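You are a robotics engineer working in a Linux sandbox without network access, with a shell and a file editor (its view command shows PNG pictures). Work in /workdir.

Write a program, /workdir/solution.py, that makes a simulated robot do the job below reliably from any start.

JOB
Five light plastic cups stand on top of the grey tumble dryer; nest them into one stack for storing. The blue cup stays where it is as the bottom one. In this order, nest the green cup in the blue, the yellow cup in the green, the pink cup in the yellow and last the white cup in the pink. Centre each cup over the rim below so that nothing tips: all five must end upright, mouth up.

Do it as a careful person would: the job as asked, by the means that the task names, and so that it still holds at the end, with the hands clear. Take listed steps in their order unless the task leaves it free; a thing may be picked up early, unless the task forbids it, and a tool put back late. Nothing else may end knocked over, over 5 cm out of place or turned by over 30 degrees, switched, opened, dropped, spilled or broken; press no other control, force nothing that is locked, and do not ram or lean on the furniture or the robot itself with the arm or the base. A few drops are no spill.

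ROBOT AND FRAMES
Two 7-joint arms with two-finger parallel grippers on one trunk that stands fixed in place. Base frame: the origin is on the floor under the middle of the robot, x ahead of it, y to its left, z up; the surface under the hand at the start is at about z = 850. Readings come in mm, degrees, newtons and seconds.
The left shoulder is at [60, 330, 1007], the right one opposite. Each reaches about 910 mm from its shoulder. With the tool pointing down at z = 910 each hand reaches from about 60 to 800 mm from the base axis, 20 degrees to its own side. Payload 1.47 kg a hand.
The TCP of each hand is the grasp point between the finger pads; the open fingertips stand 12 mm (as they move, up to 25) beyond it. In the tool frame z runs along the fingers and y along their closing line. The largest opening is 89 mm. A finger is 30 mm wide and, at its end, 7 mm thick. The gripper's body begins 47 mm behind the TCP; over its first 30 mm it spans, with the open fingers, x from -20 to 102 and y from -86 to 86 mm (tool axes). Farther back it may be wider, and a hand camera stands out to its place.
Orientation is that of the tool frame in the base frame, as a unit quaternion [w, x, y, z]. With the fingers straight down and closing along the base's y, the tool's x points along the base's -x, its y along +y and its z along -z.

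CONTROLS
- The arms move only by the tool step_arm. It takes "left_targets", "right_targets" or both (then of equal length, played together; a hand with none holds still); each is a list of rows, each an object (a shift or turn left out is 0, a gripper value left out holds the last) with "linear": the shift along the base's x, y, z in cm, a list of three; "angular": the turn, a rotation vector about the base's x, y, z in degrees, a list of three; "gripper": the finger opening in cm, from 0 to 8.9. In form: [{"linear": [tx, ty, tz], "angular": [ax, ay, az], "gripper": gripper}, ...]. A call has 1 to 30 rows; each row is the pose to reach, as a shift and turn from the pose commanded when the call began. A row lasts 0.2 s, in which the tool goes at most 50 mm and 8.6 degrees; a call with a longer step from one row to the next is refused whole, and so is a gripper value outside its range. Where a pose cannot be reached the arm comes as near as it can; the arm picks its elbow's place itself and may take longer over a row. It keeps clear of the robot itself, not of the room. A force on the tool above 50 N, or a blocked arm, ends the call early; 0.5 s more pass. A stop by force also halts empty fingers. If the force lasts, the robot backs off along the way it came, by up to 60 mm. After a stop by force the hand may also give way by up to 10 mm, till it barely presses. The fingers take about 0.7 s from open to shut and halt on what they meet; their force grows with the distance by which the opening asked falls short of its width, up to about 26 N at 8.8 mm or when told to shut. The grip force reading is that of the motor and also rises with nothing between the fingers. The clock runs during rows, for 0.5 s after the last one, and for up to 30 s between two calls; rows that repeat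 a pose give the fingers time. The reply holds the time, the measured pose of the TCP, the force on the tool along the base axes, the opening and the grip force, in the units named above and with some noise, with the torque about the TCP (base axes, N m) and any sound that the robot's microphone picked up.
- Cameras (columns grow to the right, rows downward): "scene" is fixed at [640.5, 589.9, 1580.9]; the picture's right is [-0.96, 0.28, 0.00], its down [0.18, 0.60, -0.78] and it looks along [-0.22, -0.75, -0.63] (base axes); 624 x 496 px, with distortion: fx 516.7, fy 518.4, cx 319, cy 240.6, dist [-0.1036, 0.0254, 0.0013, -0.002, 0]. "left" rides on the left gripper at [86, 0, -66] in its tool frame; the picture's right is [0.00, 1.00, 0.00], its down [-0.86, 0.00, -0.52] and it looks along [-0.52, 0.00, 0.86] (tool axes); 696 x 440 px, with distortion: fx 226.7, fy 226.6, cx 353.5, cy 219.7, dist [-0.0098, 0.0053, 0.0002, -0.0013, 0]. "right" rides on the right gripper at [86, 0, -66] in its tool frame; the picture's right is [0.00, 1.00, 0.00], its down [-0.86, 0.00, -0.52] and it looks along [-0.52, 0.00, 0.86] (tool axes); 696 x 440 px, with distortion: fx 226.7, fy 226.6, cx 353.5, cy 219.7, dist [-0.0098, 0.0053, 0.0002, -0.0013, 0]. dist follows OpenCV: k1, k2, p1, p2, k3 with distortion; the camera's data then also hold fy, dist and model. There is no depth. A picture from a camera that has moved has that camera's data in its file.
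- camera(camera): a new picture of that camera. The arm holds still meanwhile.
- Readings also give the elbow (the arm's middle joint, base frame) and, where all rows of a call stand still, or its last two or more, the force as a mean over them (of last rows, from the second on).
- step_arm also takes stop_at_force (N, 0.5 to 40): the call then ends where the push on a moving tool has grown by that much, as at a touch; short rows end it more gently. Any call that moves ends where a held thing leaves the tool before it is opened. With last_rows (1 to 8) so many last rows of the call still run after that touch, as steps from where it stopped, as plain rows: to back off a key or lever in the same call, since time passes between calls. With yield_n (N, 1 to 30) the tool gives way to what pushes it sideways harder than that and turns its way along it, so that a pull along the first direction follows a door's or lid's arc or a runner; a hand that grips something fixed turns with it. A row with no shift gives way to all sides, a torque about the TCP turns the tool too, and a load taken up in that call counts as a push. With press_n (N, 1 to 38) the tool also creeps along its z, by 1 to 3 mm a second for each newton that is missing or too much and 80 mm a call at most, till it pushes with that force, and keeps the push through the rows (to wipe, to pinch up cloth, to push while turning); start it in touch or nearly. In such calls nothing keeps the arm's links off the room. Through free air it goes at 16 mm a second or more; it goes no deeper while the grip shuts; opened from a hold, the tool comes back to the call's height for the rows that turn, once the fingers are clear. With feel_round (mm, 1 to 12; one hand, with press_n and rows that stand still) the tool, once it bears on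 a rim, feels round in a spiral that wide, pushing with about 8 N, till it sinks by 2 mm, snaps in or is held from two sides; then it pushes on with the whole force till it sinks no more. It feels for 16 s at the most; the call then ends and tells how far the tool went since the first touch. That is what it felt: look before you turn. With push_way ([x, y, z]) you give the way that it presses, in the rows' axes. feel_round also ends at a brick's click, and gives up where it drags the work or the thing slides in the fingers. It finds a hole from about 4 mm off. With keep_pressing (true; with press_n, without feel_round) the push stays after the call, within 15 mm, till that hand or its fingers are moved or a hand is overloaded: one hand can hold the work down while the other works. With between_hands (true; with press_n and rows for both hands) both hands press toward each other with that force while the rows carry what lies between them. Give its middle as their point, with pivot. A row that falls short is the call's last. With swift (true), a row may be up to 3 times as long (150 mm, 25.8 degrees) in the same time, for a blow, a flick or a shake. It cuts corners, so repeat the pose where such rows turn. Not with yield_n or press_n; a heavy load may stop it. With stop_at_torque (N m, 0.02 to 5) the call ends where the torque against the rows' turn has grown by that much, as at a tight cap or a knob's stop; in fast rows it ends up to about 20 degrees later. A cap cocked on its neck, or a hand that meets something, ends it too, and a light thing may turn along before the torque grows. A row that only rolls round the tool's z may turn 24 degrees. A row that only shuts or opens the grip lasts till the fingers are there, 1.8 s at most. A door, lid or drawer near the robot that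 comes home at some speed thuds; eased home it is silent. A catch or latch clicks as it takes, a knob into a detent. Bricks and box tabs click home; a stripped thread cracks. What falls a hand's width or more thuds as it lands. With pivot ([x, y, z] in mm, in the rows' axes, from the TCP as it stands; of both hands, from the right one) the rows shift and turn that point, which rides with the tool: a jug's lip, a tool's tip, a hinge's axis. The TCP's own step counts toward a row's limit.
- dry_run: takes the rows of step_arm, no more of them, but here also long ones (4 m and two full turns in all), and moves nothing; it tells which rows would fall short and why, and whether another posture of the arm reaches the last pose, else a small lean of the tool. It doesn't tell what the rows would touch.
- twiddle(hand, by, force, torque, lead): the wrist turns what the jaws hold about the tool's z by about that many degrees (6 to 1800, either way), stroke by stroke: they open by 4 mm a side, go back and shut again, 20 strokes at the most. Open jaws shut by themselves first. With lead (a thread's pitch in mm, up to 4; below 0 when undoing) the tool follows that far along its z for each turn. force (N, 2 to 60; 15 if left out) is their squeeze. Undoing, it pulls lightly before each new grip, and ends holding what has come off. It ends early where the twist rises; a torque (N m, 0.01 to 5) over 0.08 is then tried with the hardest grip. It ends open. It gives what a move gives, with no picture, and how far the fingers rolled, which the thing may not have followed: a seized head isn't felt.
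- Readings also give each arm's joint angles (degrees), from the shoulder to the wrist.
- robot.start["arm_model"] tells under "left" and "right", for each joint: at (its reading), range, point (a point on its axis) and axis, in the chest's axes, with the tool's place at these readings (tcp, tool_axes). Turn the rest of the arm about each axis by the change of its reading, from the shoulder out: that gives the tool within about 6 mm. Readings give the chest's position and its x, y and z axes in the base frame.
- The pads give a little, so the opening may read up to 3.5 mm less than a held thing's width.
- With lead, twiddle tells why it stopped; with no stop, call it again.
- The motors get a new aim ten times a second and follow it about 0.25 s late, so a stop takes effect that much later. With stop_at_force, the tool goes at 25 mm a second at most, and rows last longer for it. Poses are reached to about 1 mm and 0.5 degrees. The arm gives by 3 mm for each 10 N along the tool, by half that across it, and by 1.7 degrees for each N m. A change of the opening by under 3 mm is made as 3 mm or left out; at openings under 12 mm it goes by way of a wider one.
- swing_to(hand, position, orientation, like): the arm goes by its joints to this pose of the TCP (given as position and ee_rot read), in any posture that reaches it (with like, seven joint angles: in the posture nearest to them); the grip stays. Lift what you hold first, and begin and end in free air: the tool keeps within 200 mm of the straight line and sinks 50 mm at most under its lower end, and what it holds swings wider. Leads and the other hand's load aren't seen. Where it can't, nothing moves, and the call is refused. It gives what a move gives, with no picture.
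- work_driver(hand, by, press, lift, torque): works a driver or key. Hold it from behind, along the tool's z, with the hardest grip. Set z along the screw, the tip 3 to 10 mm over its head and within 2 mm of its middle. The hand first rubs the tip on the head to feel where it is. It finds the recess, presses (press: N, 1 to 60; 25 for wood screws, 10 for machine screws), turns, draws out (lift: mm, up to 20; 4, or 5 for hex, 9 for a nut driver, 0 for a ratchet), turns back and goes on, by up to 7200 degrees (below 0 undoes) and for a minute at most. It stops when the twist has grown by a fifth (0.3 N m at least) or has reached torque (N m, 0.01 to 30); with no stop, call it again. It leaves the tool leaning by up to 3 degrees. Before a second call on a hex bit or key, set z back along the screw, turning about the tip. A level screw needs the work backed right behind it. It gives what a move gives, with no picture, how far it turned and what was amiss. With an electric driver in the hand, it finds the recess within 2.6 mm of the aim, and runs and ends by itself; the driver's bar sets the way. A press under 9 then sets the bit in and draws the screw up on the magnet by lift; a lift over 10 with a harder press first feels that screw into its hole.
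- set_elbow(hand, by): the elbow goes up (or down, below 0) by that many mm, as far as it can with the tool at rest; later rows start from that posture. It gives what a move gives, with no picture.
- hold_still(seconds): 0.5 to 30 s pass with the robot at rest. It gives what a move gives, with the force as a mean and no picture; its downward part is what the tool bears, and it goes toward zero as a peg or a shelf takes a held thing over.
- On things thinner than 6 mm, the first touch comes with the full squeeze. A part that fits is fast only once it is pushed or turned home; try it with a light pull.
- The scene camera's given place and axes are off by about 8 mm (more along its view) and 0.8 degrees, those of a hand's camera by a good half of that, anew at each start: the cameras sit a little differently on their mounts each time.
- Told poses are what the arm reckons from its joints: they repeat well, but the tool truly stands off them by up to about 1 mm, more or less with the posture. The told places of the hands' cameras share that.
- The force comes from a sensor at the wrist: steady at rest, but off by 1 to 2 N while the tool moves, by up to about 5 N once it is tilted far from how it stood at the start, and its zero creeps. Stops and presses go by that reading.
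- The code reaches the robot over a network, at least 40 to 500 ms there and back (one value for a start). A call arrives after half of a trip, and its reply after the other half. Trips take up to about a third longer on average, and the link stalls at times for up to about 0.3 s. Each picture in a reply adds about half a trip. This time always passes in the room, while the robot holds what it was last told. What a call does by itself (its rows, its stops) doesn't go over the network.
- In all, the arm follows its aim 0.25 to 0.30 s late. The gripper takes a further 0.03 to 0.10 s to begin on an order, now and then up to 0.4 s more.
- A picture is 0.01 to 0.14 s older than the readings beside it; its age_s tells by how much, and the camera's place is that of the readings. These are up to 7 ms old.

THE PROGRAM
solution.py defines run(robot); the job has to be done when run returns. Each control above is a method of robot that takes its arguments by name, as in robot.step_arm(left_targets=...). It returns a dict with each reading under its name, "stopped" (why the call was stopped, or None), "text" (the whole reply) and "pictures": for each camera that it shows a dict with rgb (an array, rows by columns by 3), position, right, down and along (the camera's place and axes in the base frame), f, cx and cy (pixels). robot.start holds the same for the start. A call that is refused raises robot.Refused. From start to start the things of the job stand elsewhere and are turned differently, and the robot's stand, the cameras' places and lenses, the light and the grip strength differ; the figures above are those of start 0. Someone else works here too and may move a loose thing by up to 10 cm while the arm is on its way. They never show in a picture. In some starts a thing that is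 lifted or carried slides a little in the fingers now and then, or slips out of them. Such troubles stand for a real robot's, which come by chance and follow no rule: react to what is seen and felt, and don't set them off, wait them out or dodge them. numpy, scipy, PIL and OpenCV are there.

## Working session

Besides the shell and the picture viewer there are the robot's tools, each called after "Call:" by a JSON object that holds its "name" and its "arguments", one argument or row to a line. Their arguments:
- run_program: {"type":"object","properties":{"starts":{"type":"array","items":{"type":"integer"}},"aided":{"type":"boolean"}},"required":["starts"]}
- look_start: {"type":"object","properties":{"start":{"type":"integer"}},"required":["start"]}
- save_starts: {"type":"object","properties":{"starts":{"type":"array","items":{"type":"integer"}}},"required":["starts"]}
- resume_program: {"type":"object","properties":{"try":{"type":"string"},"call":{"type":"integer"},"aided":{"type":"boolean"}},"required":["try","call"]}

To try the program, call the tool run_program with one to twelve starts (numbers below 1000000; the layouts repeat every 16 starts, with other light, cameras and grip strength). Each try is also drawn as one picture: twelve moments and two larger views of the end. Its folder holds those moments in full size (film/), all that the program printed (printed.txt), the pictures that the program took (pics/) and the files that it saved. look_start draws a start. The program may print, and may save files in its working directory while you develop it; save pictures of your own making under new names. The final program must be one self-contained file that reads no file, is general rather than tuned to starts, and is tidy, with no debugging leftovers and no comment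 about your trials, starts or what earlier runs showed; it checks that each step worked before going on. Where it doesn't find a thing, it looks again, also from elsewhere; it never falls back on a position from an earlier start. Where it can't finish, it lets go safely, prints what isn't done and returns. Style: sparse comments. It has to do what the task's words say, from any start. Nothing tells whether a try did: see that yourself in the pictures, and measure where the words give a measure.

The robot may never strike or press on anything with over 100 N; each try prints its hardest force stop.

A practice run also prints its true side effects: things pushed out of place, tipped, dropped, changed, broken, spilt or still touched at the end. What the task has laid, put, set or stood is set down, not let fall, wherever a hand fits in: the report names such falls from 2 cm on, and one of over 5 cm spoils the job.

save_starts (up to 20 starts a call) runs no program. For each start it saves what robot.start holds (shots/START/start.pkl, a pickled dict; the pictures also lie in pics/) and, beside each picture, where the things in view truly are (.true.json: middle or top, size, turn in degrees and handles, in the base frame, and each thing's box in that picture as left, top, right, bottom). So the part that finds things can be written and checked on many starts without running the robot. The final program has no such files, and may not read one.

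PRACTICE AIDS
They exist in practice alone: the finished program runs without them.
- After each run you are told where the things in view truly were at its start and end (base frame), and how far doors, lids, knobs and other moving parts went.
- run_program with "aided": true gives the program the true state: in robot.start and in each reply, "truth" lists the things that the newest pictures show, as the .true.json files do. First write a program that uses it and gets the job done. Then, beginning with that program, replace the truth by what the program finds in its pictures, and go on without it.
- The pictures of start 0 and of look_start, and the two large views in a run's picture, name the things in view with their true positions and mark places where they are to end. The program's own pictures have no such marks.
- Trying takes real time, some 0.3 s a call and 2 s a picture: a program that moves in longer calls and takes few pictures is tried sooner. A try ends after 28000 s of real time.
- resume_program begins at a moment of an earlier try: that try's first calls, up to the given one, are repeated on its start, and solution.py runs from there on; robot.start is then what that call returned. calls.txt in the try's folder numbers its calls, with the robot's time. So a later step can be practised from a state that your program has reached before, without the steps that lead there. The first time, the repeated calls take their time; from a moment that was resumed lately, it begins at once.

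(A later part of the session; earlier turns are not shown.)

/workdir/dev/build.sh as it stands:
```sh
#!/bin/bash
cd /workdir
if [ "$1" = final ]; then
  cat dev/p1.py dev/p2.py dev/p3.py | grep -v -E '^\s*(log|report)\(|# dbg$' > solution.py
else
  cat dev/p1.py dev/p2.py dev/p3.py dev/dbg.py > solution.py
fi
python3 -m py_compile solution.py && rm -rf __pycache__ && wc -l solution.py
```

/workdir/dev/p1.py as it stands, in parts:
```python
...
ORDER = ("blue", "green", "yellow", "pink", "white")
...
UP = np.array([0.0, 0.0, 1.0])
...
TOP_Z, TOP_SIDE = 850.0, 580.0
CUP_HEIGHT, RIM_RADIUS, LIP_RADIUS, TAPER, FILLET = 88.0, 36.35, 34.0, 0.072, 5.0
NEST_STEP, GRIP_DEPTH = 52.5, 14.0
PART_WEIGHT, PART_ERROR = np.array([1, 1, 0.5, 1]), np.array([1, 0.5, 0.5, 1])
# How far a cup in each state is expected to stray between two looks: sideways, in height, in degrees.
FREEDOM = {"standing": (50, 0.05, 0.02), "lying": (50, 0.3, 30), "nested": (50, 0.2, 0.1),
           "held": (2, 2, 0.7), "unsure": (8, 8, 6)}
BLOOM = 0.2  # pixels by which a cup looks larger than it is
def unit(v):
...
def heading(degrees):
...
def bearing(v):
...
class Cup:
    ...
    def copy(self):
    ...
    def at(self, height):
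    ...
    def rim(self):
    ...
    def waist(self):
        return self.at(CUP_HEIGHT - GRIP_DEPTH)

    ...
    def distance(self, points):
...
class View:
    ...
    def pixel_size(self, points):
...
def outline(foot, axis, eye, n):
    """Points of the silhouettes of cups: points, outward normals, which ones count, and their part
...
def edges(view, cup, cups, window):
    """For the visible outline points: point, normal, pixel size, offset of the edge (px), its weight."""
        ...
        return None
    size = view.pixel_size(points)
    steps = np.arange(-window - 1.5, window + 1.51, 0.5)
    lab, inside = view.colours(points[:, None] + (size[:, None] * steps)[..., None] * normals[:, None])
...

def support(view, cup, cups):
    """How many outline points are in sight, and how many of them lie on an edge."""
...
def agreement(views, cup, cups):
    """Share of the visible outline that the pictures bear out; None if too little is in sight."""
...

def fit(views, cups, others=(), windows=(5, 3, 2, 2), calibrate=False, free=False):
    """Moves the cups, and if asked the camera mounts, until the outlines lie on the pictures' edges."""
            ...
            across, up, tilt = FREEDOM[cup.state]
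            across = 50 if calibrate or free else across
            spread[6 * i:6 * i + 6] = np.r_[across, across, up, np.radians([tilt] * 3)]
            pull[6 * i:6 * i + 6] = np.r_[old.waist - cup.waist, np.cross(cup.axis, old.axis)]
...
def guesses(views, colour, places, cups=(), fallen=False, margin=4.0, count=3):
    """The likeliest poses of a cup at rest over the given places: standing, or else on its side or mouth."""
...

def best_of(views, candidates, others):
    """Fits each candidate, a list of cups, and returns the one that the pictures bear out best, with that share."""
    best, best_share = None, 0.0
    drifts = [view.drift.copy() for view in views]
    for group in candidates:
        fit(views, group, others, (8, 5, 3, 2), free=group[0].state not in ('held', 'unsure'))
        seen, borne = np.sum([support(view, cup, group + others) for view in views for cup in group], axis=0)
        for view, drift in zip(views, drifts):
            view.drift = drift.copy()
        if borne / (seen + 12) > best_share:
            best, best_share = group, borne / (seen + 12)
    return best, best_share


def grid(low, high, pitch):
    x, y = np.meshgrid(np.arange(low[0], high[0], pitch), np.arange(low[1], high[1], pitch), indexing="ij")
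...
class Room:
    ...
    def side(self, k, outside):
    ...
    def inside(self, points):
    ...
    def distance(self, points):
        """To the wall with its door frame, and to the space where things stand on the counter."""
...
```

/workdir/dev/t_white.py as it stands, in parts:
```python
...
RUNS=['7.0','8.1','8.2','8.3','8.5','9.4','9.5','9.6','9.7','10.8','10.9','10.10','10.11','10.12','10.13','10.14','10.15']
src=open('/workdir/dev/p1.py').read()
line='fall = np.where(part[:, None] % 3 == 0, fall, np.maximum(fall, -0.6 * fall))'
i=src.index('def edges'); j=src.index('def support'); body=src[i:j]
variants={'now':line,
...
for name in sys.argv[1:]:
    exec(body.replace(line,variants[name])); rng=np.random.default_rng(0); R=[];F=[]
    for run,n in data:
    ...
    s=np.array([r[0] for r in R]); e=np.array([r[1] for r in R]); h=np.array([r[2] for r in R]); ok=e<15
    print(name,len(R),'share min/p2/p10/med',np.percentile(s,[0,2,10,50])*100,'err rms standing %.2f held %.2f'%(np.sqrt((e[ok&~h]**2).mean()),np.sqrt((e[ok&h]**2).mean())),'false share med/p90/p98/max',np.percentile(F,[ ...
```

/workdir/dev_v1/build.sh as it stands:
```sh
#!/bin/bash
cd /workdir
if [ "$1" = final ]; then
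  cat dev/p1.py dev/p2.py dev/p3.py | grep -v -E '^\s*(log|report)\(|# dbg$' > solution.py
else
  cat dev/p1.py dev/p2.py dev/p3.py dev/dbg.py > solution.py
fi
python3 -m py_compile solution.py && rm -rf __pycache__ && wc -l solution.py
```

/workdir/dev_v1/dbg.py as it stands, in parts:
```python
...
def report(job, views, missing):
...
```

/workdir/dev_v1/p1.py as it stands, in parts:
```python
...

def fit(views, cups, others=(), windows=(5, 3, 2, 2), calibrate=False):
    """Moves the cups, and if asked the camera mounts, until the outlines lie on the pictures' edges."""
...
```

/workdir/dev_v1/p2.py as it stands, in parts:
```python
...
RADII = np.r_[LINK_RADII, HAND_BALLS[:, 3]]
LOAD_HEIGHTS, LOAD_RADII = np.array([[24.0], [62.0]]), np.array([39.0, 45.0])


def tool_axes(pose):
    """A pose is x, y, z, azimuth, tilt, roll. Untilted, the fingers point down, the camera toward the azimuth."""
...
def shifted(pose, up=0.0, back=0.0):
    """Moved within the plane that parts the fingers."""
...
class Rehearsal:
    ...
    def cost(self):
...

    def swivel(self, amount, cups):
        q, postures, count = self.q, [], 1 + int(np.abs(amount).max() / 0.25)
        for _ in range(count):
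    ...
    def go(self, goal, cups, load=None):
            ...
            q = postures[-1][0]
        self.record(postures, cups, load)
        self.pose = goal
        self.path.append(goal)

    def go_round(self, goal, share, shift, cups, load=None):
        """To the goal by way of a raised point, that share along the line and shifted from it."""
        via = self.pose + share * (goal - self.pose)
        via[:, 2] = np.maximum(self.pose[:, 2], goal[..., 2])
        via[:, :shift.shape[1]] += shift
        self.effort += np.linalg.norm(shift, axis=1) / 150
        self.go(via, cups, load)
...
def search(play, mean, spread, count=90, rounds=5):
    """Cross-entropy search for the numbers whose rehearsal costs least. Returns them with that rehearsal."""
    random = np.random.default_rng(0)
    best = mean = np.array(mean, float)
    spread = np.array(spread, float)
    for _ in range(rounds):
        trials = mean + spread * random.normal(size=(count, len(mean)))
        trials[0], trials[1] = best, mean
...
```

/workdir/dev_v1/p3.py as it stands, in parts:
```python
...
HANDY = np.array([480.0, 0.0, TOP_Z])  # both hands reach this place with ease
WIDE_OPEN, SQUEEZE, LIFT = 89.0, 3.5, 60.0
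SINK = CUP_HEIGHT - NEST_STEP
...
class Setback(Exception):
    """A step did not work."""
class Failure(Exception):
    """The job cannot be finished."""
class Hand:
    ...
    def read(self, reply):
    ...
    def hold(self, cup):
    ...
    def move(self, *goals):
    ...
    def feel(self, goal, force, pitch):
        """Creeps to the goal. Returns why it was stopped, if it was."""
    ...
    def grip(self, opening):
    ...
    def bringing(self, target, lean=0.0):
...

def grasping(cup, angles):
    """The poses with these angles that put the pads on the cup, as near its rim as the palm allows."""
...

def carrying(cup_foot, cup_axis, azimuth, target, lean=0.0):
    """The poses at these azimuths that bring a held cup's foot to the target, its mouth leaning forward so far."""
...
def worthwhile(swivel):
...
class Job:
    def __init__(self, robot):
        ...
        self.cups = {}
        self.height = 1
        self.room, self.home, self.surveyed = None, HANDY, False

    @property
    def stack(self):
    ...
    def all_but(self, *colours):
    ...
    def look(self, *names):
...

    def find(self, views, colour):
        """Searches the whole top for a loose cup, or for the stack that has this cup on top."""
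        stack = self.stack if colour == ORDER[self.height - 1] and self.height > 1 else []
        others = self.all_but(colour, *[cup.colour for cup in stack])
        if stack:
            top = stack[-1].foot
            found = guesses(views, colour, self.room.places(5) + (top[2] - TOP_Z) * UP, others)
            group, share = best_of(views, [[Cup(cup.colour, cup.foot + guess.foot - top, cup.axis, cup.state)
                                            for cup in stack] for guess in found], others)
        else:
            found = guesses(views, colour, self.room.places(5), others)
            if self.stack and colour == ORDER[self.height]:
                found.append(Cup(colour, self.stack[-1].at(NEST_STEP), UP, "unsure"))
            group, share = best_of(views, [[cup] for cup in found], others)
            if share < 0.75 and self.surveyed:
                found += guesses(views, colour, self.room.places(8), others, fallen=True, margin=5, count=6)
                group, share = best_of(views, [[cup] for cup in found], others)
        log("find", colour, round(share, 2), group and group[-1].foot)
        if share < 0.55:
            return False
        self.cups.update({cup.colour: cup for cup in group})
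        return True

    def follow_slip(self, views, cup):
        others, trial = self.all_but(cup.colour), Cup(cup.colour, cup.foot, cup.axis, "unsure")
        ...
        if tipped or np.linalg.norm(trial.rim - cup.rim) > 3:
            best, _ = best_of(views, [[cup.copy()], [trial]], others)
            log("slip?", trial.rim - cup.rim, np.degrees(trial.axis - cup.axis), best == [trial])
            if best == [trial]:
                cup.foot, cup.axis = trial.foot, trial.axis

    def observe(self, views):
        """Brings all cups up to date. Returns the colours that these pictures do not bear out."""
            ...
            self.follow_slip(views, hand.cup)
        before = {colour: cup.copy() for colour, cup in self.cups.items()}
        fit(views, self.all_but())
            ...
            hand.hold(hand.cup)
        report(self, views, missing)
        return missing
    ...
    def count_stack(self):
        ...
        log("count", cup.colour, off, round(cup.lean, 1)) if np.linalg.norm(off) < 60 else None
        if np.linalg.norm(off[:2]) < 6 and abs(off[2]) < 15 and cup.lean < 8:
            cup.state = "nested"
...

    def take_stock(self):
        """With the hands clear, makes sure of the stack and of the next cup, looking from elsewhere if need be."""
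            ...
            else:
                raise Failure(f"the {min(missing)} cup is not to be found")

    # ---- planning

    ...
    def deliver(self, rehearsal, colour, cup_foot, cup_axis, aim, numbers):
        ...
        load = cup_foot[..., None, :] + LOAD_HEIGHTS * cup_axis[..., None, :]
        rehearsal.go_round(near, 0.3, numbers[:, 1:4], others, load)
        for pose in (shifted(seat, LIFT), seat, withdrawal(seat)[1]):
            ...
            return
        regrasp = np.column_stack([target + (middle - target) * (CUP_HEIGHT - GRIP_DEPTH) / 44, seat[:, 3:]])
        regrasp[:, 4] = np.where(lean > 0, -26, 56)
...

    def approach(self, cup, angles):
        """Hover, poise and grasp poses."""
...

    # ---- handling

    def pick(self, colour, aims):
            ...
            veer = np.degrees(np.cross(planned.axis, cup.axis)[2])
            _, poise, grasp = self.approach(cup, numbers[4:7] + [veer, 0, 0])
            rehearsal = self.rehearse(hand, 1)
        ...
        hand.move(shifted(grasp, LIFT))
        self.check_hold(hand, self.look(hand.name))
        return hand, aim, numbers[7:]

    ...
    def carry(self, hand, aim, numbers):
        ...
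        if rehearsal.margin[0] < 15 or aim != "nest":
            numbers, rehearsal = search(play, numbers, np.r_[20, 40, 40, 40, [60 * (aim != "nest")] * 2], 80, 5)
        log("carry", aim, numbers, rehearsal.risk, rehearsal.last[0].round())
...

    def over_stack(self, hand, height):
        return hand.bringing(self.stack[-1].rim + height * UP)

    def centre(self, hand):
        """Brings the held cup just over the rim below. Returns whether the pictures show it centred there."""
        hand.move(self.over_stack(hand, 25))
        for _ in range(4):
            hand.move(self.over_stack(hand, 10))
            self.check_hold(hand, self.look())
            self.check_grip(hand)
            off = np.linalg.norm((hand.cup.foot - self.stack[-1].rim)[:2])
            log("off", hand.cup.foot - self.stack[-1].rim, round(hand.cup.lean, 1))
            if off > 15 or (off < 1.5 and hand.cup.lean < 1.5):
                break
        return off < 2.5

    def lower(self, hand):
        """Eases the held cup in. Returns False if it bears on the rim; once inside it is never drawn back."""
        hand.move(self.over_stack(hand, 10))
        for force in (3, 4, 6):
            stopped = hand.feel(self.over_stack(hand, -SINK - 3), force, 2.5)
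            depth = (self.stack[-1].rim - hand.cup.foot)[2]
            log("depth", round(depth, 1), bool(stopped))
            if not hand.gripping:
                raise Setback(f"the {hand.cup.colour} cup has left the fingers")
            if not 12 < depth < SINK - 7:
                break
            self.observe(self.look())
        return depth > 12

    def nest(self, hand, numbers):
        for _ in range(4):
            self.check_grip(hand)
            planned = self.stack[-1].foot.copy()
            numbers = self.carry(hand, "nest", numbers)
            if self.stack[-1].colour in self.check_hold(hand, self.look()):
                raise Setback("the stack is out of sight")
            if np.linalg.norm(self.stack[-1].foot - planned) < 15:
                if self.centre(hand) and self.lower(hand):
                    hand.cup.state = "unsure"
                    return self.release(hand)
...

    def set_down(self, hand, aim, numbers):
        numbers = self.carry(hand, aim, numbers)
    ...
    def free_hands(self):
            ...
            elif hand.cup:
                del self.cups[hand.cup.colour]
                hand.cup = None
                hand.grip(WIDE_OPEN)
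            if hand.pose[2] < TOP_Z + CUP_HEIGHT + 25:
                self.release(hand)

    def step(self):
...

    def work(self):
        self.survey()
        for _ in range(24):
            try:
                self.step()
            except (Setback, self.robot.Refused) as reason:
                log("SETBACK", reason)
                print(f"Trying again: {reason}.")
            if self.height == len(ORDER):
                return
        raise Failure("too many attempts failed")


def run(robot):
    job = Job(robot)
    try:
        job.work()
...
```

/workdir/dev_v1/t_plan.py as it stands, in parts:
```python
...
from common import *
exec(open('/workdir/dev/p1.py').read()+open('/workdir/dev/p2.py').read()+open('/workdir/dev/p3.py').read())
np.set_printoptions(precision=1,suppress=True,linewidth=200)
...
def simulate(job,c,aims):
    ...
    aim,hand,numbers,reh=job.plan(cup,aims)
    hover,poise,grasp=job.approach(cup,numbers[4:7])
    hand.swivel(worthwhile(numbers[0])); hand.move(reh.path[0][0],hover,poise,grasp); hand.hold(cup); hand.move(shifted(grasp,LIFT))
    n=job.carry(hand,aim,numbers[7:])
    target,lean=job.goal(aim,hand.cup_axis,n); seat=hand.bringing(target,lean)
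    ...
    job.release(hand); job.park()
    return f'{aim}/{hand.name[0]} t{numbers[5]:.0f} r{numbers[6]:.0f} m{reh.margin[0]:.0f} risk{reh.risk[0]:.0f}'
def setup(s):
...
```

```bash
cd /workdir && sed -i 's/exec(body.replace(line,variants\[name\]))/exec(body.replace(line,variants[name]),sys.modules["ov"].__dict__)/; s/round(r\[0\],2)/round(float(r[0]),2)/' dev/t_white.py; export OMP_NUM_THREADS=1; python3 dev/t_white.py any > /tmp/a.txt & python3 dev/t_white.py lab chroma > /tmp/b.txt; wait; cat /tmp/a.txt /tmp/b.txt; python3 dev/ov.py 10.14:28:w 9.6:43:w 10.8:26:w 10.12:27:w
```

```text
any 212 share min/p2/p10/med [48.1 65.  79.7 92.1] err rms standing 2.02 held 1.65 false share med/p90/p98/max [10.3 18.9 25.5 88.5] [('8.3', 12, 0.48), ('10.14', 28, 0.56), ('10.12', 28, 0.62), ('9.6', 43, 0.62), ('7.0', 27, 0.65)]
lab 212 share min/p2/p10/med [48.  66.6 83.2 92.9] err rms standing 2.03 held 1.67 false share med/p90/p98/max [10.8 19.4 25.9 88.5] [('8.3', 12, 0.48), ('10.14', 28, 0.57), ('7.0', 27, 0.64), ('8.5', 12, 0.64), ('10.12', 28, 0.66)]
chroma 212 share min/p2/p10/med [30.9 64.2 79.7 92.8] err rms standing 2.03 held 1.63 false share med/p90/p98/max [ 9.7 18.1 28.2 88.7] [('10.12', 27, 0.31), ('10.14', 28, 0.42), ('8.3', 12, 0.48), ('7.0', 27, 0.63), ('10.8', 26, 0.64)]
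```

View /tmp/v.png

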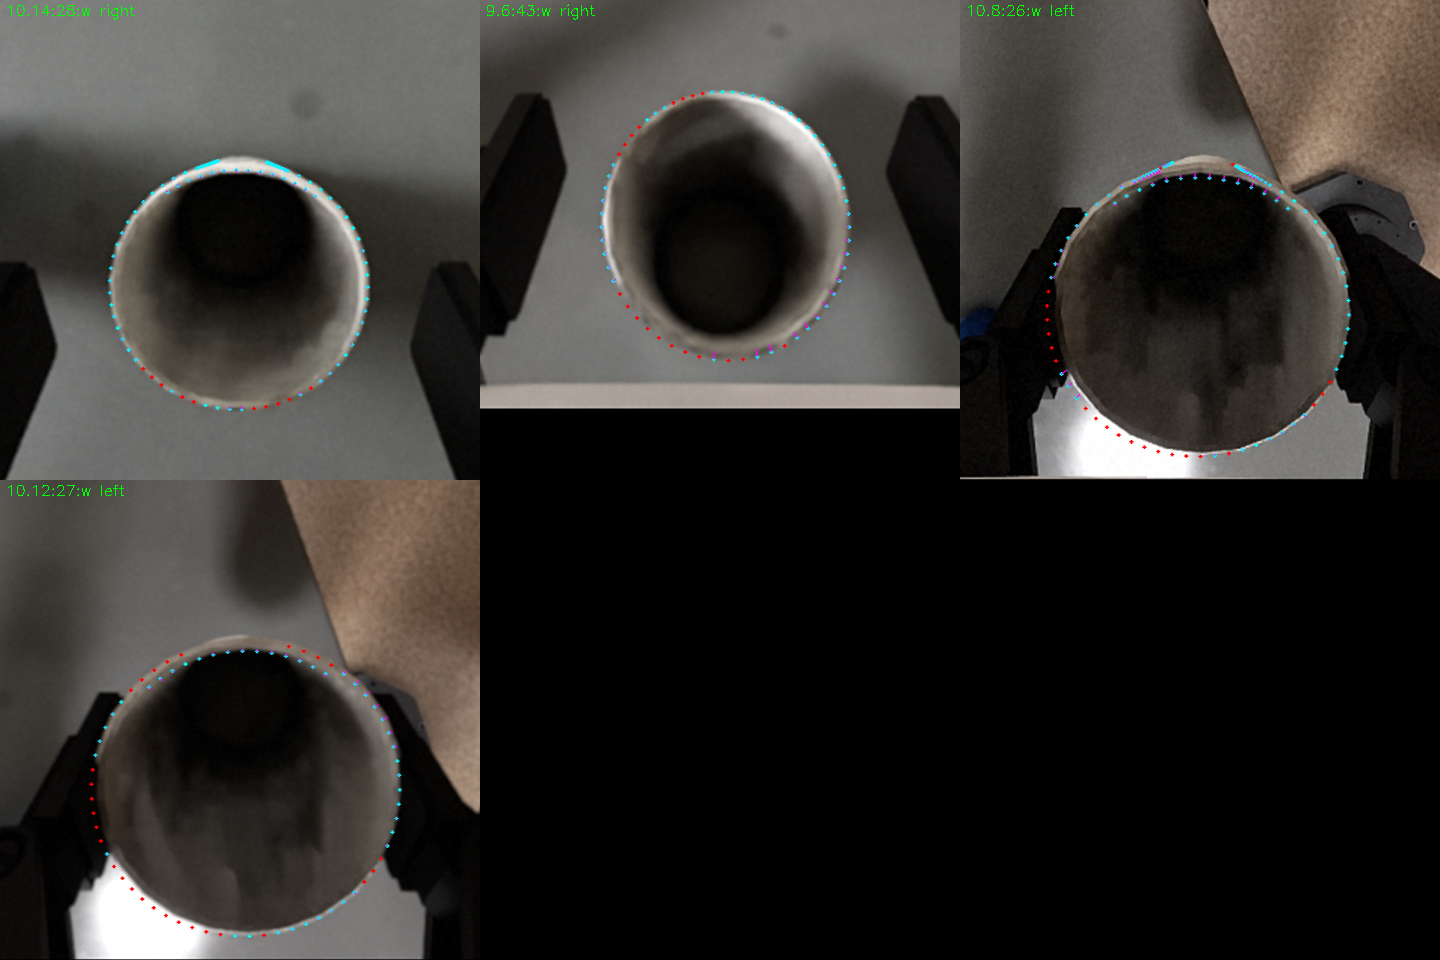

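```bash
cd /workdir && python3 - <<'E'
s=open('dev/p1.py').read()
def rep(a,b,n=1):
    global s
    assert s.count(a)>=1,a
    s=s.replace(a,b)
rep('''        fall = np.where(part[:, None] % 3 == 0, fall, np.maximum(fall, -0.6 * fall))
''','''        contrast = np.linalg.norm((lab[:, :-4] - lab[:, 4:]) * [0.6, 1.5, 1.5], axis=-1)
        fall = np.where(part[:, None] == 3, fall, np.maximum(fall, contrast))
''')
rep('''    size = view.pixel_size(points)
    steps''','''    size = np.maximum(view.pixel_size(points), 0.9)
    steps''')
rep('''FREEDOM = {"standing": (50, 0.05, 0.02), "lying": (50, 0.3, 30), "nested": (50, 0.2, 0.1),
           "held": (2, 2, 0.7), "unsure": (8, 8, 6)}''','''FREEDOM = {"standing": (1, 0.05, 0.02), "lying": (5, 0.3, 10), "nested": (1, 0.2, 0.1),
           "held": (2, 2, 0.7), "unsure": (8, 8, 6)}''')
rep('''            across = 50 if calibrate or free else across
''','''            across = 50 if calibrate else max(across, 0.8 * np.linalg.norm(old.waist - cup.waist))
''')
rep(", calibrate=False, free=False):",", calibrate=False):")
rep(", free=group[0].state not in ('held', 'unsure'))",")")
i=s.index('def best_of'); j=s.index('def grid')
s=s[:i]+'''def best_of(views, candidates, others):
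    """Fits each candidate and returns the one that the pictures bear out best, with that share of its outline."""
    best, best_share = None, 0.0
    drifts = [view.drift.copy() for view in views]
    for cup in candidates:
        fit(views, [cup], others, (8, 5, 3, 2))
        seen, borne = np.sum([support(view, cup, others) for view in views], axis=0)
        for view, drift in zip(views, drifts):
            view.drift = drift.copy()
        if borne / (seen + 12) > best_share:
            best, best_share = cup, borne / (seen + 12)
    return best, best_share


'''+s[j:]
open('dev/p1.py','w').write(s)
E
sed -i "s/^line=.*/line='fall = np.where(part[:, None] == 3, fall, np.maximum(fall, contrast))'/" dev/t_white.py
export OMP_NUM_THREADS=1; python3 dev/t_white.py now > /tmp/a.txt & python3 dev/t_replay.py sg=1 top=1 v=1 > /tmp/b.txt; wait; cat /tmp/a.txt /tmp/b.txt
```

```text
now 212 share min/p2/p10/med [59.3 78.1 85.2 93.8] err rms standing 2.05 held 1.52 false share med/p90/p98/max [ 9.1 16.8 21.6 25.9] [('7.0', 27, 0.59), ('8.5', 12, 0.64), ('10.12', 28, 0.75), ('10.10', 4, 0.76), ('10.10', 16, 0.78)]
7.0 20 final pink [ 0.5 -2.  -1.3] [-0.8  0.4  0. ] 0.5
7.0 22 final pink [ 0.5 -3.2 -1.6] [-1.   1.4  0.9] 0.5
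7.0 23 final pink [ 0.8 -2.6 -1.7] [-1.1  1.5  0.9] 0.3
8.1 27 near white [-1.7  1.2 -0.6] [ 1.8 -0.2 -0.8] 0.5
8.2 27 near white [0.6 2.2 1.4] [ 0.7 -1.5 -2. ] 0.2
8.3 21 final pink [-1.9 -0.9 -0.7] [2.3 1.6 0. ] 0.6
9.6 34 near pink [ 2.3 -0.5 -1.8] [-2.6 -1.5  0.5] 0.2
9.6 36 near pink [ 2.3  0.8 -2.1] [-2.4 -1.6  0.5] 1.6
9.6 38 near pink [ 1.9  0.9 -3.1] [-2.7 -2.1  1.4] 3.0
9.6 39 final pink [ 1.9  1.3 -3.5] [-3.2 -2.8  1.4] 0.8
['sg=1', 'top=1', 'v=1']
 survey  n=85 rms 1.46 p90 2.43 max 3.62  z 0.00+-0.02
 near    n=68 rms 1.03 p90 1.58 max 2.41  z -0.60+-0.73
 lean    n=146 rms 0.80 p90 1.02 max 4.52  z 0.00+-0.00
 final   n=78 rms 1.06 p90 1.62 max 3.19  z -0.79+-0.82
 wshare  n=50 rms 0.12 p90 0.15 max 0.38  z 0.00+-0.00
 unsure  n=61 rms 1.43 p90 2.30 max 3.14  z -0.26+-0.59
 ulean   n=61 rms 1.06 p90 1.62 max 3.79  z 0.00+-0.00
```

```bash
cd /workdir && python3 - <<'E'
def rep(a,b):
    global s
    assert s.count(a)==1,(s.count(a),a)
    s=s.replace(a,b)
def between(a,b,new):
    global s
    i=s.index(a); j=s.index(b,i); s=s[:i]+new+s[j:]

s=open('dev/p1.py').read()
rep("NEST_STEP, GRIP_DEPTH = 52.5, 14.0","NEST_STEP, GRIP_HEIGHT, LIFT = 52.5, 74.0, 60.0")
rep("return self.at(CUP_HEIGHT - GRIP_DEPTH)","return self.at(GRIP_HEIGHT)")
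open('dev/p1.py','w').write(s)

s=open('dev/p2.py').read()
rep('''        self.record(postures, cups, load)
        self.pose = goal
''','''        self.record(postures, cups, load)
        if load is not None:
            self.risk += self.exposure(self.pose[:, :3], goal[:, :3])
        self.pose = goal
''')
rep('''    def swivel(self, amount, cups):
        q, postures''','''    def exposure(self, start, end):
        """A cup is best carried no higher than it must be, and well within the top's edges."""
        way = np.linspace(start, end, 5)
        height = np.maximum(way[..., 2] - TOP_Z - GRIP_HEIGHT - LIFT, 0) / 100
        brink = np.maximum(140 - self.room.inside(way), 0) / 100
        return np.linalg.norm(end - start, axis=1) / 100 * np.mean(0.8 * height + brink ** 2 * (0.5 + height), axis=0)

    def swivel(self, amount, cups):
        q, postures''')
rep('''        """To the goal by way of a raised point, that share along the line and shifted from it."""
        via = self.pose + share * (goal - self.pose)
        via[:, 2] = np.maximum(self.pose[:, 2], goal[..., 2])
        via[:, :shift.shape[1]] += shift
''','''        """To the goal by way of a point that share along the line and shifted from it."""
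        via = self.pose + share * (goal - self.pose)
        via[:, :shift.shape[1]] += shift
        if load is None:
            via[:, 2] = np.maximum(self.pose[:, 2], goal[..., 2]) + shift[:, 2]
        else:
            via[:, 2] = self.pose[:, 2] + np.abs(shift[:, 2])
''')
rep('''    random = np.random.default_rng(0)
''','')
rep("random.normal","RANDOM.normal")
rep('''def tool_axes(pose):''','''def tool_axes(pose):''')
rep('''np.array([39.0, 45.0])
''','''np.array([39.0, 45.0])
RANDOM = np.random.default_rng(0)
''')
open('dev/p2.py','w').write(s)

s=open('dev/p3.py').read()
rep("WIDE_OPEN, SQUEEZE, LIFT = 89.0, 3.5, 60.0","WIDE_OPEN, SQUEEZE = 89.0, 3.5")
between('def grasping(','def carrying(','''def grasping(cup, angles, height, shallow):
    """The poses with these angles that put the pads on the cup, as near that height as the palm allows."""
    pose = np.concatenate([np.zeros_like(angles), angles], -1)
    fingers = tool_axes(pose)[..., 2]
    slope = fingers @ cup.axis
    depth = (42 - RIM_RADIUS * np.sqrt(1 - np.minimum(slope ** 2, 1))) / np.maximum(np.abs(slope), 0.01)
    height = np.where(slope > 0, np.minimum(height, depth), np.maximum(height, CUP_HEIGHT - depth))
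    pose[..., :3] = cup.at(np.clip(height, 10, CUP_HEIGHT - 6)[..., None]) - 6 * shallow * fingers
    return pose


''')
between('    def find(self','    def follow_slip','''    def find(self, views, colour):
        """Searches the whole top for a cup, at the stack's height if it is the stack's uppermost."""
        places = self.room.places(5)
        if self.height > 1 and colour == ORDER[self.height - 1]:
            others = self.all_but(*ORDER[:self.height])
            found = guesses(views, colour, places + (self.cups[colour].foot[2] - TOP_Z) * UP, others)
            cup, share = best_of(views, [Cup(colour, guess.foot, UP, "nested") for guess in found], others)
        else:
            others = self.all_but(colour)
            found = guesses(views, colour, places, others)
            found += [Cup(colour, other.at(NEST_STEP), UP, "unsure") for other in others
                      if self.surveyed and other.lean < 8 and other not in self.stack[:-1] and other.state != "held"]
            cup, share = best_of(views, found, others)
            if share < 0.8 and self.surveyed:
                found += guesses(views, colour, self.room.places(8), others, fallen=True, margin=5, count=6)
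                cup, share = best_of(views, found, others)
        log("find", colour, round(share, 2), cup and (cup.foot, cup.state, cup.axis))
        if share > 0.55:
            self.cups[colour] = cup
        return share > 0.55

''')
rep('''            best, _ = best_of(views, [[cup.copy()], [trial]], others)
            log("slip?", trial.rim - cup.rim, np.degrees(trial.axis - cup.axis), best == [trial])
            if best == [trial]:
''','''            best, _ = best_of(views, [cup.copy(), trial], others)
            log("slip?", trial.rim - cup.rim, np.degrees(trial.axis - cup.axis), best is trial)
            if best is trial:
''')
between('        before = {colour: cup.copy()','        report(self, views, missing)','''        colours, cups = ORDER[self.height - 1:], self.all_but()
        before = {cup.colour: cup.copy() for cup in cups
                  if cup.colour in colours and agreement(views, cup, cups) is not None}
        fit(views, [self.cups[colour] for colour in before], self.all_but(*before))
        missing = set()
        for colour in colours:
            cup = self.cups.get(colour)
            if cup and colour not in before:
                missing.add(colour)
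            elif not cup or (agreement(views, cup, self.all_but()) or 0) < 0.45:
                log("low share", colour, cup and agreement(views, cup, self.all_but()))
                if cup:
                    cup.foot, cup.axis = before[colour].foot, before[colour].axis
                if (cup and cup.state == "held") or not self.find(views, colour):
                    missing.add(colour)
        for cup in self.stack[:-1]:
            cup.foot[:2] = self.stack[-1].foot[:2]
        for hand in held:
            hand.hold(hand.cup)
''')
between('        if np.linalg.norm(off[:2]) < 6','    def take_stock','''        if np.linalg.norm(off[:2]) > 7 or abs(off[2]) > 8 or cup.lean > 6:
            return False
        self.cups[cup.colour] = Cup(cup.colour, cup.waist - GRIP_HEIGHT * UP, UP, "nested")
        self.height += 1
        return True

''')
rep('''            else:
                raise Failure(f"the {min(missing)} cup is not to be found")
''','''            elif self.height > 1 and ORDER[self.height - 1] in missing:
                self.height -= 1
                del self.cups[ORDER[self.height]]
                views = parked + views[3:]
            else:
                raise Failure(f"the {min(missing)} cup is not to be found")
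'''.replace("                views = parked + views[3:]\n",""))
rep("rehearsal.go_round(near, 0.3, numbers[:, 1:4], others, load)","rehearsal.go_round(near, 0.6, numbers[:, 1:4], others, load)")
rep("(middle - target) * (CUP_HEIGHT - GRIP_DEPTH) / 44","(middle - target) * GRIP_HEIGHT / 44")
between('    def approach(self','    # ---- handling','''    def approach(self, cup, aim, numbers):
        """Hover, poise and grasp poses. The numbers are azimuth, tilt, roll and the height on the cup."""
        grasp = grasping(cup, numbers[..., :3], numbers[..., 3], aim == "lay")
        poise = 32 + max(cup.foot[2], cup.rim[2], TOP_Z + 2 * RIM_RADIUS) - grasp[..., 2]
        return shifted(grasp, poise + 55, 0.5 * grasp[..., 4]), shifted(grasp, poise), grasp

    def plan_with(self, hand, cup, aim, azimuth):
        """Searches the elbow's swing, the bend of the way in and the grasp, then the delivery along with them."""
        others, lying, loose = self.all_but(cup.colour), cup.state == "lying", aim != "nest"
        tilts = (-45, 80) if lying else (30, 65) if cup.lean > 90 else (0, 72)
        if lying and aim == "stand":
            tilts = (-45, -14) if heading(azimuth) @ cup.axis > 0 else (38, 65)

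        def play(numbers, whole=True):
            numbers[:, 5:8] = np.clip(numbers[:, 5:8], [tilts[0], -35, 10], [tilts[1], 35, CUP_HEIGHT])
            hover, poise, grasp = self.approach(cup, aim, numbers[:, 4:8])
            rehearsal = self.rehearse(hand, len(numbers))
            rehearsal.swivel(worthwhile(numbers[:, 0]), self.all_but())
            rehearsal.go_round(hover, 0.6, numbers[:, 1:4], self.all_but())
            for pose in (poise, grasp, shifted(grasp, LIFT)):
                rehearsal.go(pose, others)
            askew = np.abs(numbers[:, 4] - azimuth) * lying
            rehearsal.risk += 0.02 * np.abs(numbers[:, 5]) + (numbers[:, 6] / 10) ** 2 + (askew / 3) ** 2
            if whole:
                axes = tool_axes(grasp)
                cup_foot = ((cup.foot - grasp[:, None, :3]) @ axes)[:, 0]
                self.deliver(rehearsal, cup.colour, cup_foot, cup.axis @ axes, aim, numbers[:, 8:])
            return rehearsal

        target = self.free_place(cup.colour, hand) if loose else self.stack[-1].foot
        to_cup, to_target = cup.foot - hand.arm.shoulder, target - hand.arm.shoulder
        far = max(np.linalg.norm(to_cup[:2]), np.linalg.norm(to_target[:2]) + 25 * self.height)
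        tilt = np.clip(np.clip((far - 560) / 4.5, 15, 62), *tilts)
        numbers = np.r_[0, 0, 0, 0, azimuth, tilt, 0, GRIP_HEIGHT, bearing(to_target), 0, 0, 0, target[:2]]
        picking = np.r_[0.45, 40, 40, 40, 18 * (not lying), 12 + 8 * lying, 12 * lying, 35 * (aim == "lay"), np.zeros(6)]
        delivering = np.r_[np.zeros(8), 20 + 15 * loose, 60, 60, 70, [35 * loose] * 2]
        numbers, rehearsal = search(lambda trials: play(trials, False), numbers, picking, 80, 6)
        if rehearsal.margin[0] > -10:
            numbers, rehearsal = search(play, numbers, (0.2 if loose else 0.6) * picking + delivering, 90, 6)
            if rehearsal.margin[0] < 15:
                numbers, rehearsal = search(play, numbers, 0.6 * picking + delivering, 150, 8)
        log("plan", cup.colour, hand.name, aim, numbers, rehearsal.risk, rehearsal.last[0].round(), rehearsal.effort)
        return numbers, rehearsal

    def plan(self, cup, aims):
        """The first of the aims that a hand reaches with room to spare, with the best hand and numbers for it."""
        plans = []
        for aim in aims:
            for hand in self.hands:
                to_cup = cup.foot - hand.arm.shoulder
                turns = (bearing(cup.axis) - bearing(to_cup) + np.array([180, 0])) % 360 - 180
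                for azimuth in bearing(to_cup) + (turns if cup.state == "lying" else np.zeros(1)):
                    if np.linalg.norm((cup.at(44) - hand.arm.shoulder)[:2]) < 930:
                        plans.append((aim, hand, *self.plan_with(hand, cup, aim, azimuth)))
            plans = sorted((plan for plan in plans if plan[3].margin[0] > 0), key=lambda plan: plan[3].cost[0])
            if plans and plans[0][3].cost[0] < 40 * (1 + self.attempts):
                break
        if not plans:
            raise Setback(f"neither hand has a free way with the {cup.colour} cup")
        return plans[0]

''')
rep("_, poise, grasp = self.approach(cup, numbers[4:7] + [veer, 0, 0])","_, poise, grasp = self.approach(cup, aim, numbers[4:8] + [veer, 0, 0, 0])")
rep('''        self.check_hold(hand, self.look(hand.name))
        return hand, aim, numbers[7:]''','''        self.check_hold(hand, self.look())
        return hand, aim, numbers[8:]''')
rep("np.r_[20, 40, 40, 40, [60 * (aim != \"nest\")] * 2], 80, 5)","np.r_[20, 60, 60, 70, [60 * (aim != \"nest\")] * 2], 90, 6)")
between('    def over_stack(self','    def set_down(','''    def over_stack(self, hand, height):
        return hand.bringing(self.stack[-1].rim + self.trim + height * UP)

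    def centre(self, hand):
        """Brings the held cup just over the rim below. Returns whether the pictures show it centred there."""
        hand.move(self.over_stack(hand, 25))
        for _ in range(4):
            hand.move(self.over_stack(hand, 10))
            self.check_hold(hand, self.look())
            self.check_grip(hand)
            off = np.linalg.norm((hand.cup.foot - self.stack[-1].rim - self.trim)[:2])
            log("off", hand.cup.foot - self.stack[-1].rim, round(hand.cup.lean, 1))
            if off > 15 or (off < 1.5 and hand.cup.lean < 1.5):
                break
        return off < 2.5

    def lower(self, hand):
        """Eases the held cup in. Returns False if it bears on the rim; once inside it is never drawn back."""
        hand.move(self.over_stack(hand, 10))
        for force in (3, 4, 6):
            stopped = hand.feel(self.over_stack(hand, -SINK - 3), force, 2.5)
            depth = (self.stack[-1].rim - hand.cup.foot)[2]
            log("depth", round(depth, 1), bool(stopped))
            if not hand.gripping:
                raise Setback(f"the {hand.cup.colour} cup has left the fingers")
            if not 12 < depth < SINK - 7:
                break
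            self.observe(self.look())
        return depth > 12

    def nest(self, hand, numbers):
        self.trim = np.zeros(3)
        for _ in range(5):
            self.check_grip(hand)
            planned = self.stack[-1].foot.copy()
            numbers = self.carry(hand, "nest", numbers) * [1, 0, 0, 0, 1, 1]
            if self.stack[-1].colour in self.check_hold(hand, self.look()):
                raise Setback("the stack is out of sight")
            if np.linalg.norm(self.stack[-1].foot - planned) > 15:
                continue
            centred = self.centre(hand)
            if centred and self.lower(hand):
                hand.cup.state = "unsure"
                return self.release(hand)
            hand.move(shifted(hand.pose, 35))
            if centred:
                # A touch on the rim tips the cup in the fingers toward the free side.
                self.check_hold(hand, self.look())
                self.trim = 1.5 * unit(hand.cup.axis * [1, 1, 0])
        raise Setback(f"the {hand.cup.colour} cup would not go in")

''')
rep('''                del self.cups[hand.cup.colour]
                hand.cup = None
                hand.grip(WIDE_OPEN)
            if hand.pose[2] < TOP_Z + CUP_HEIGHT + 25:
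                self.release(hand)
''','''                del self.cups[hand.cup.colour]
                self.release(hand)
            elif hand.opening < WIDE_OPEN or min(cup.distance(hand.position) for cup in self.all_but()) < 20:
                self.release(hand)
''')
between('    def work(self','def run(robot)','''    def work(self):
        self.survey()
        record = self.height
        while self.height < len(ORDER):
            if self.attempts == 12:
                raise Failure("too many attempts failed")
            try:
                self.step()
            except (Setback, self.robot.Refused) as reason:
                log("SETBACK", reason)
                print(f"Trying again: {reason}.")
            self.attempts = 0 if self.height > record else self.attempts + 1
            record = max(record, self.height)


''')
rep('''        self.height = 1
        self.room, self.home, self.surveyed = None, HANDY, False
''','''        self.height, self.attempts, self.trim = 1, 0, np.zeros(3)
        self.room, self.home, self.surveyed = None, HANDY, False
''')
open('dev/p3.py','w').write(s)

s=open('dev/t_plan.py').read()
rep("job.approach(cup,numbers[4:7])","job.approach(cup,aim,numbers[4:8])")
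rep("n=job.carry(hand,aim,numbers[7:])","n=job.carry(hand,aim,numbers[8:])")
rep("m{reh.margin[0]:.0f} risk{reh.risk[0]:.0f}'","h{numbers[7]:.0f} z{abs(n[3]):.0f} m{reh.margin[0]:.0f} risk{reh.risk[0]:.0f} |'")
open('dev/t_plan.py','w').write(s)
E
export OMP_NUM_THREADS=1; python3 dev/t_plan.py job 0 1 2 3 4 5 6 7 > /tmp/a.txt 2>&1 & python3 dev/t_plan.py job 8 9 10 11 12 13 14 15 > /tmp/b.txt 2>&1; wait; cat /tmp/a.txt /tmp/b.txt
```

```text
0 nest/l t24 r0 h74 z87 m31 risk2 | nest/l t16 r0 h74 z56 m32 risk1 | nest/r t54 r0 h74 z1 m30 risk4 | nest/r t23 r0 h74 z88 m28 risk3 | 16
1 nest/r t38 r0 h74 z1 m29 risk1 | nest/l t45 r0 h74 z3 m25 risk2 | nest/l t35 r0 h74 z5 m29 risk3 | nest/r t35 r0 h74 z6 m28 risk3 | 15
2 nest/l t13 r0 h74 z9 m31 risk1 | nest/r t18 r0 h74 z29 m33 risk2 | nest/r t25 r0 h74 z73 m32 risk2 | nest/r t21 r0 h74 z80 m30 risk3 | 13
3 nest/l t19 r0 h74 z1 m35 risk1 | nest/r t21 r0 h74 z65 m31 risk1 | nest/l t46 r0 h74 z2 m24 risk2 | nest/r t27 r0 h74 z78 m26 risk3 | 16
4 nest/l t13 r0 h74 z43 m31 risk1 | nest/l t14 r0 h74 z79 m31 risk1 | nest/r t33 r0 h74 z1 m32 risk2 | nest/r t23 r0 h74 z58 m28 risk3 | 12
5 nest/l t30 r0 h74 z2 m24 risk1 | nest/l t17 r0 h74 z61 m34 risk1 | nest/r t42 r0 h74 z2 m23 risk6 | nest/r t16 r0 h74 z105 m31 risk3 | 12
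6 nest/l t17 r0 h74 z6 m28 risk1 | nest/l t29 r0 h74 z2 m31 risk2 | nest/l t31 r0 h74 z178 m14 risk20 | nest/r t53 r0 h74 z13 m21 risk4 | 17
7 nest/l t16 r0 h74 z26 m32 risk1 | nest/r t23 r0 h74 z24 m30 risk1 | nest/l t30 r0 h74 z17 m28 risk3 | nest/r t33 r0 h74 z4 m30 risk3 | 12
8 nest/l t15 r0 h74 z2 m33 risk1 | nest/l t21 r0 h74 z4 m31 risk1 | nest/r t64 r0 h74 z21 m22 risk9 | nest/l t32 r0 h74 z3 m31 risk3 | 16
9 nest/l t30 r0 h74 z5 m25 risk1 | nest/l t24 r0 h74 z4 m31 risk1 | nest/r t64 r0 h74 z1 m37 risk3 | nest/l t44 r0 h74 z2 m30 risk3 | 16
10 nest/l t32 r0 h74 z9 m32 risk1 | nest/r t27 r0 h74 z19 m30 risk1 | nest/r t55 r0 h74 z121 m15 risk10 | nest/r t36 r0 h74 z13 m30 risk3 | 14
11 nest/l t40 r0 h74 z3 m30 risk1 | nest/l t27 r0 h74 z22 m29 risk1 | nest/r t28 r0 h74 z4 m29 risk7 | nest/r t38 r0 h74 z2 m24 risk3 | 13
12 nest/l t15 r0 h74 z3 m32 risk1 | nest/r t20 r0 h74 z2 m30 risk1 | nest/l t37 r0 h74 z1 m31 risk2 | nest/r t24 r0 h74 z5 m26 risk3 | 15
13 nest/r t28 r0 h74 z5 m32 risk1 | nest/r t27 r0 h74 z13 m32 risk1 | nest/l t56 r0 h74 z1 m30 risk3 | nest/r t41 r0 h74 z4 m32 risk3 | 12
14 nest/l t16 r0 h74 z4 m30 risk1 | nest/r t21 r0 h74 z12 m32 risk1 | nest/l t38 r0 h74 z56 m28 risk3 | nest/r t28 r0 h74 z42 m28 risk3 | 14
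15 nest/l t26 r0 h74 z1 m31 risk1 | nest/r t22 r0 h74 z24 m32 risk1 | nest/r t41 r0 h74 z9 m23 risk2 | nest/l t44 r0 h74 z3 m35 risk3 | 16
```

```bash
cd /workdir && export OMP_NUM_THREADS=1; python3 dev/t_plan.py lie $(seq 100 115) > /tmp/a.txt 2>&1 & python3 dev/t_plan.py lie $(seq 116 131) > /tmp/b.txt 2>&1; wait; cat /tmp/a.txt /tmp/b.txt
```

```text
100 white [ 512. -102.] 351 stand/r t-18 r21 h74 z21 m1 risk32 | nest/r t18 r0 h74 z134 m28 risk3 | 10
101 yellow [446. -55.] 106 stand/r t-16 r-0 h74 z34 m29 risk1 | nest/l t17 r0 h74 z75 m31 risk1 | 10
102 yellow [ 634. -191.] 247 stand/r t39 r-0 h74 z17 m28 risk2 | nest/r t41 r0 h74 z4 m26 risk1 | 12
103 pink [666. 174.] 158 stand/l t-16 r1 h74 z15 m31 risk2 | nest/r t22 r0 h74 z63 m30 risk2 | 12
104 pink [819.  10.] 135 stand/l t45 r-0 h74 z28 m31 risk1 | nest/l t25 r0 h74 z36 m29 risk2 | 9
105 yellow [553. -31.] 220 stand/l t-14 r3 h74 z28 m29 risk1 | nest/r t22 r0 h74 z31 m29 risk1 | 10
106 pink [946. -65.] 347 SETBACK neither hand has a free way with the pink cup 3
107 green [684.  -3.] 177 lay/l t-2 r19 h29 z127 m1 risk36 | stand/r t-15 r0 h74 z20 m24 risk1 | nest/l t21 r0 h74 z4 m30 risk1 | 31
108 green [601. 139.] 86 stand/l t-17 r-1 h74 z43 m27 risk1 | nest/r t15 r0 h74 z55 m32 risk1 | 11
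109 pink [792.   4.] 216 lay/l t11 r-22 h44 z0 m10 risk23 | stand/r t-16 r1 h74 z17 m25 risk2 | nest/r t31 r0 h74 z49 m27 risk2 | 38
110 pink [725. -51.] 86 lay/r t12 r-4 h14 z130 m13 risk11 | stand/r t-14 r0 h74 z19 m35 risk1 | nest/r t35 r0 h74 z19 m29 risk2 | 31
111 yellow [429. -47.] 276 stand/r t39 r0 h74 z17 m31 risk1 | nest/r t23 r0 h74 z43 m32 risk1 | 11
112 green [691.  25.] 28 stand/l t-14 r-22 h74 z21 m0 risk24 | nest/r t12 r0 h74 z10 m31 risk1 | 10
113 yellow [ 616. -170.] 16 lay/r t2 r-3 h22 z1 m33 risk1 | stand/r t-14 r-2 h74 z16 m34 risk3 | nest/r t27 r0 h74 z5 m30 risk1 | 25
114 green [686. 293.] 201 stand/r t57 r3 h74 z102 m25 risk4 | nest/r t13 r0 h74 z23 m23 risk1 | 15
115 pink [779. -25.] 78 stand/l t-29 r-20 h74 z31 m0 risk24 | nest/r t27 r0 h74 z32 m30 risk2 | 13
116 green [714.  40.] 183 stand/r t38 r-11 h74 z139 m6 risk31 | nest/r t17 r0 h74 z24 m32 risk1 | 21
117 green [741.  33.] 185 stand/r t43 r0 h74 z126 m31 risk5 | nest/r t14 r0 h74 z20 m32 risk1 | 13
118 yellow [629. -65.] 191 stand/r t38 r0 h74 z15 m31 risk3 | nest/l t25 r0 h74 z19 m29 risk1 | 11
119 yellow [502.  26.] 272 stand/r t63 r-9 h74 z16 m13 risk12 | nest/r t22 r0 h74 z44 m30 risk1 | 18
120 yellow [393.  83.] 208 stand/l t-14 r-2 h74 z15 m32 risk1 | nest/r t21 r0 h74 z57 m31 risk1 | 10
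121 yellow [541. -52.] 214 stand/l t-14 r2 h74 z19 m31 risk0 | nest/r t19 r0 h74 z55 m34 risk1 | 10
122 white [ 668. -159.] 296 stand/r t-14 r3 h74 z14 m30 risk1 | nest/r t36 r0 h74 z5 m24 risk3 | 11
123 green [802.  52.] 63 lay/r t43 r-3 h71 z92 m25 risk3 | stand/l t-17 r1 h74 z30 m31 risk1 | nest/l t19 r0 h74 z11 m27 risk1 | 34
124 white [ 646. -152.] 236 stand/r t38 r0 h74 z15 m29 risk1 | nest/r t27 r0 h74 z51 m27 risk3 | 14
125 yellow [ 592. -166.] 36 lay/r t-0 r-2 h35 z5 m32 risk0 | stand/r t-16 r2 h74 z15 m31 risk2 | nest/r t38 r0 h74 z3 m26 risk1 | 29
126 yellow [ 538. -191.] 191 stand/r t39 r2 h74 z21 m25 risk2 | nest/r t20 r0 h74 z39 m31 risk1 | 12
127 pink [790.  37.] 114 stand/l t-32 r-4 h74 z15 m26 risk2 | nest/l t31 r0 h74 z27 m30 risk2 | 12
128 pink [ 672. -149.] 29 lay/r t-16 r7 h50 z36 m22 risk2 | stand/r t43 r-1 h74 z21 m27 risk3 | nest/r t19 r0 h74 z93 m32 risk2 | 34
129 pink [856. 112.] 279 lay/l t-9 r-27 h51 z2 m1 risk42 | stand/l t-15 r5 h74 z26 m27 risk4 | nest/r t35 r0 h74 z10 m30 risk4 | 26
130 pink [654.  13.] 271 stand/r t38 r6 h74 z89 m12 risk10 | nest/l t21 r0 h74 z136 m35 risk2 | 18
131 yellow [493.  16.] 29 stand/l t-14 r-10 h74 z25 m18 risk7 | nest/l t18 r0 h74 z50 m33 risk1 | 12
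```

```bash
cd /workdir && python3 - <<'E'
s=open('dev/p3.py').read()
s=s.replace("if plans and plans[0][3].cost[0] < 40 * (1 + self.attempts):",'if plans and (aim == "nest" or plans[0][3].risk[0] < 12):')
open('dev/p3.py','w').write(s)
E
dev/build.sh
```

```text
1344 solution.py
```

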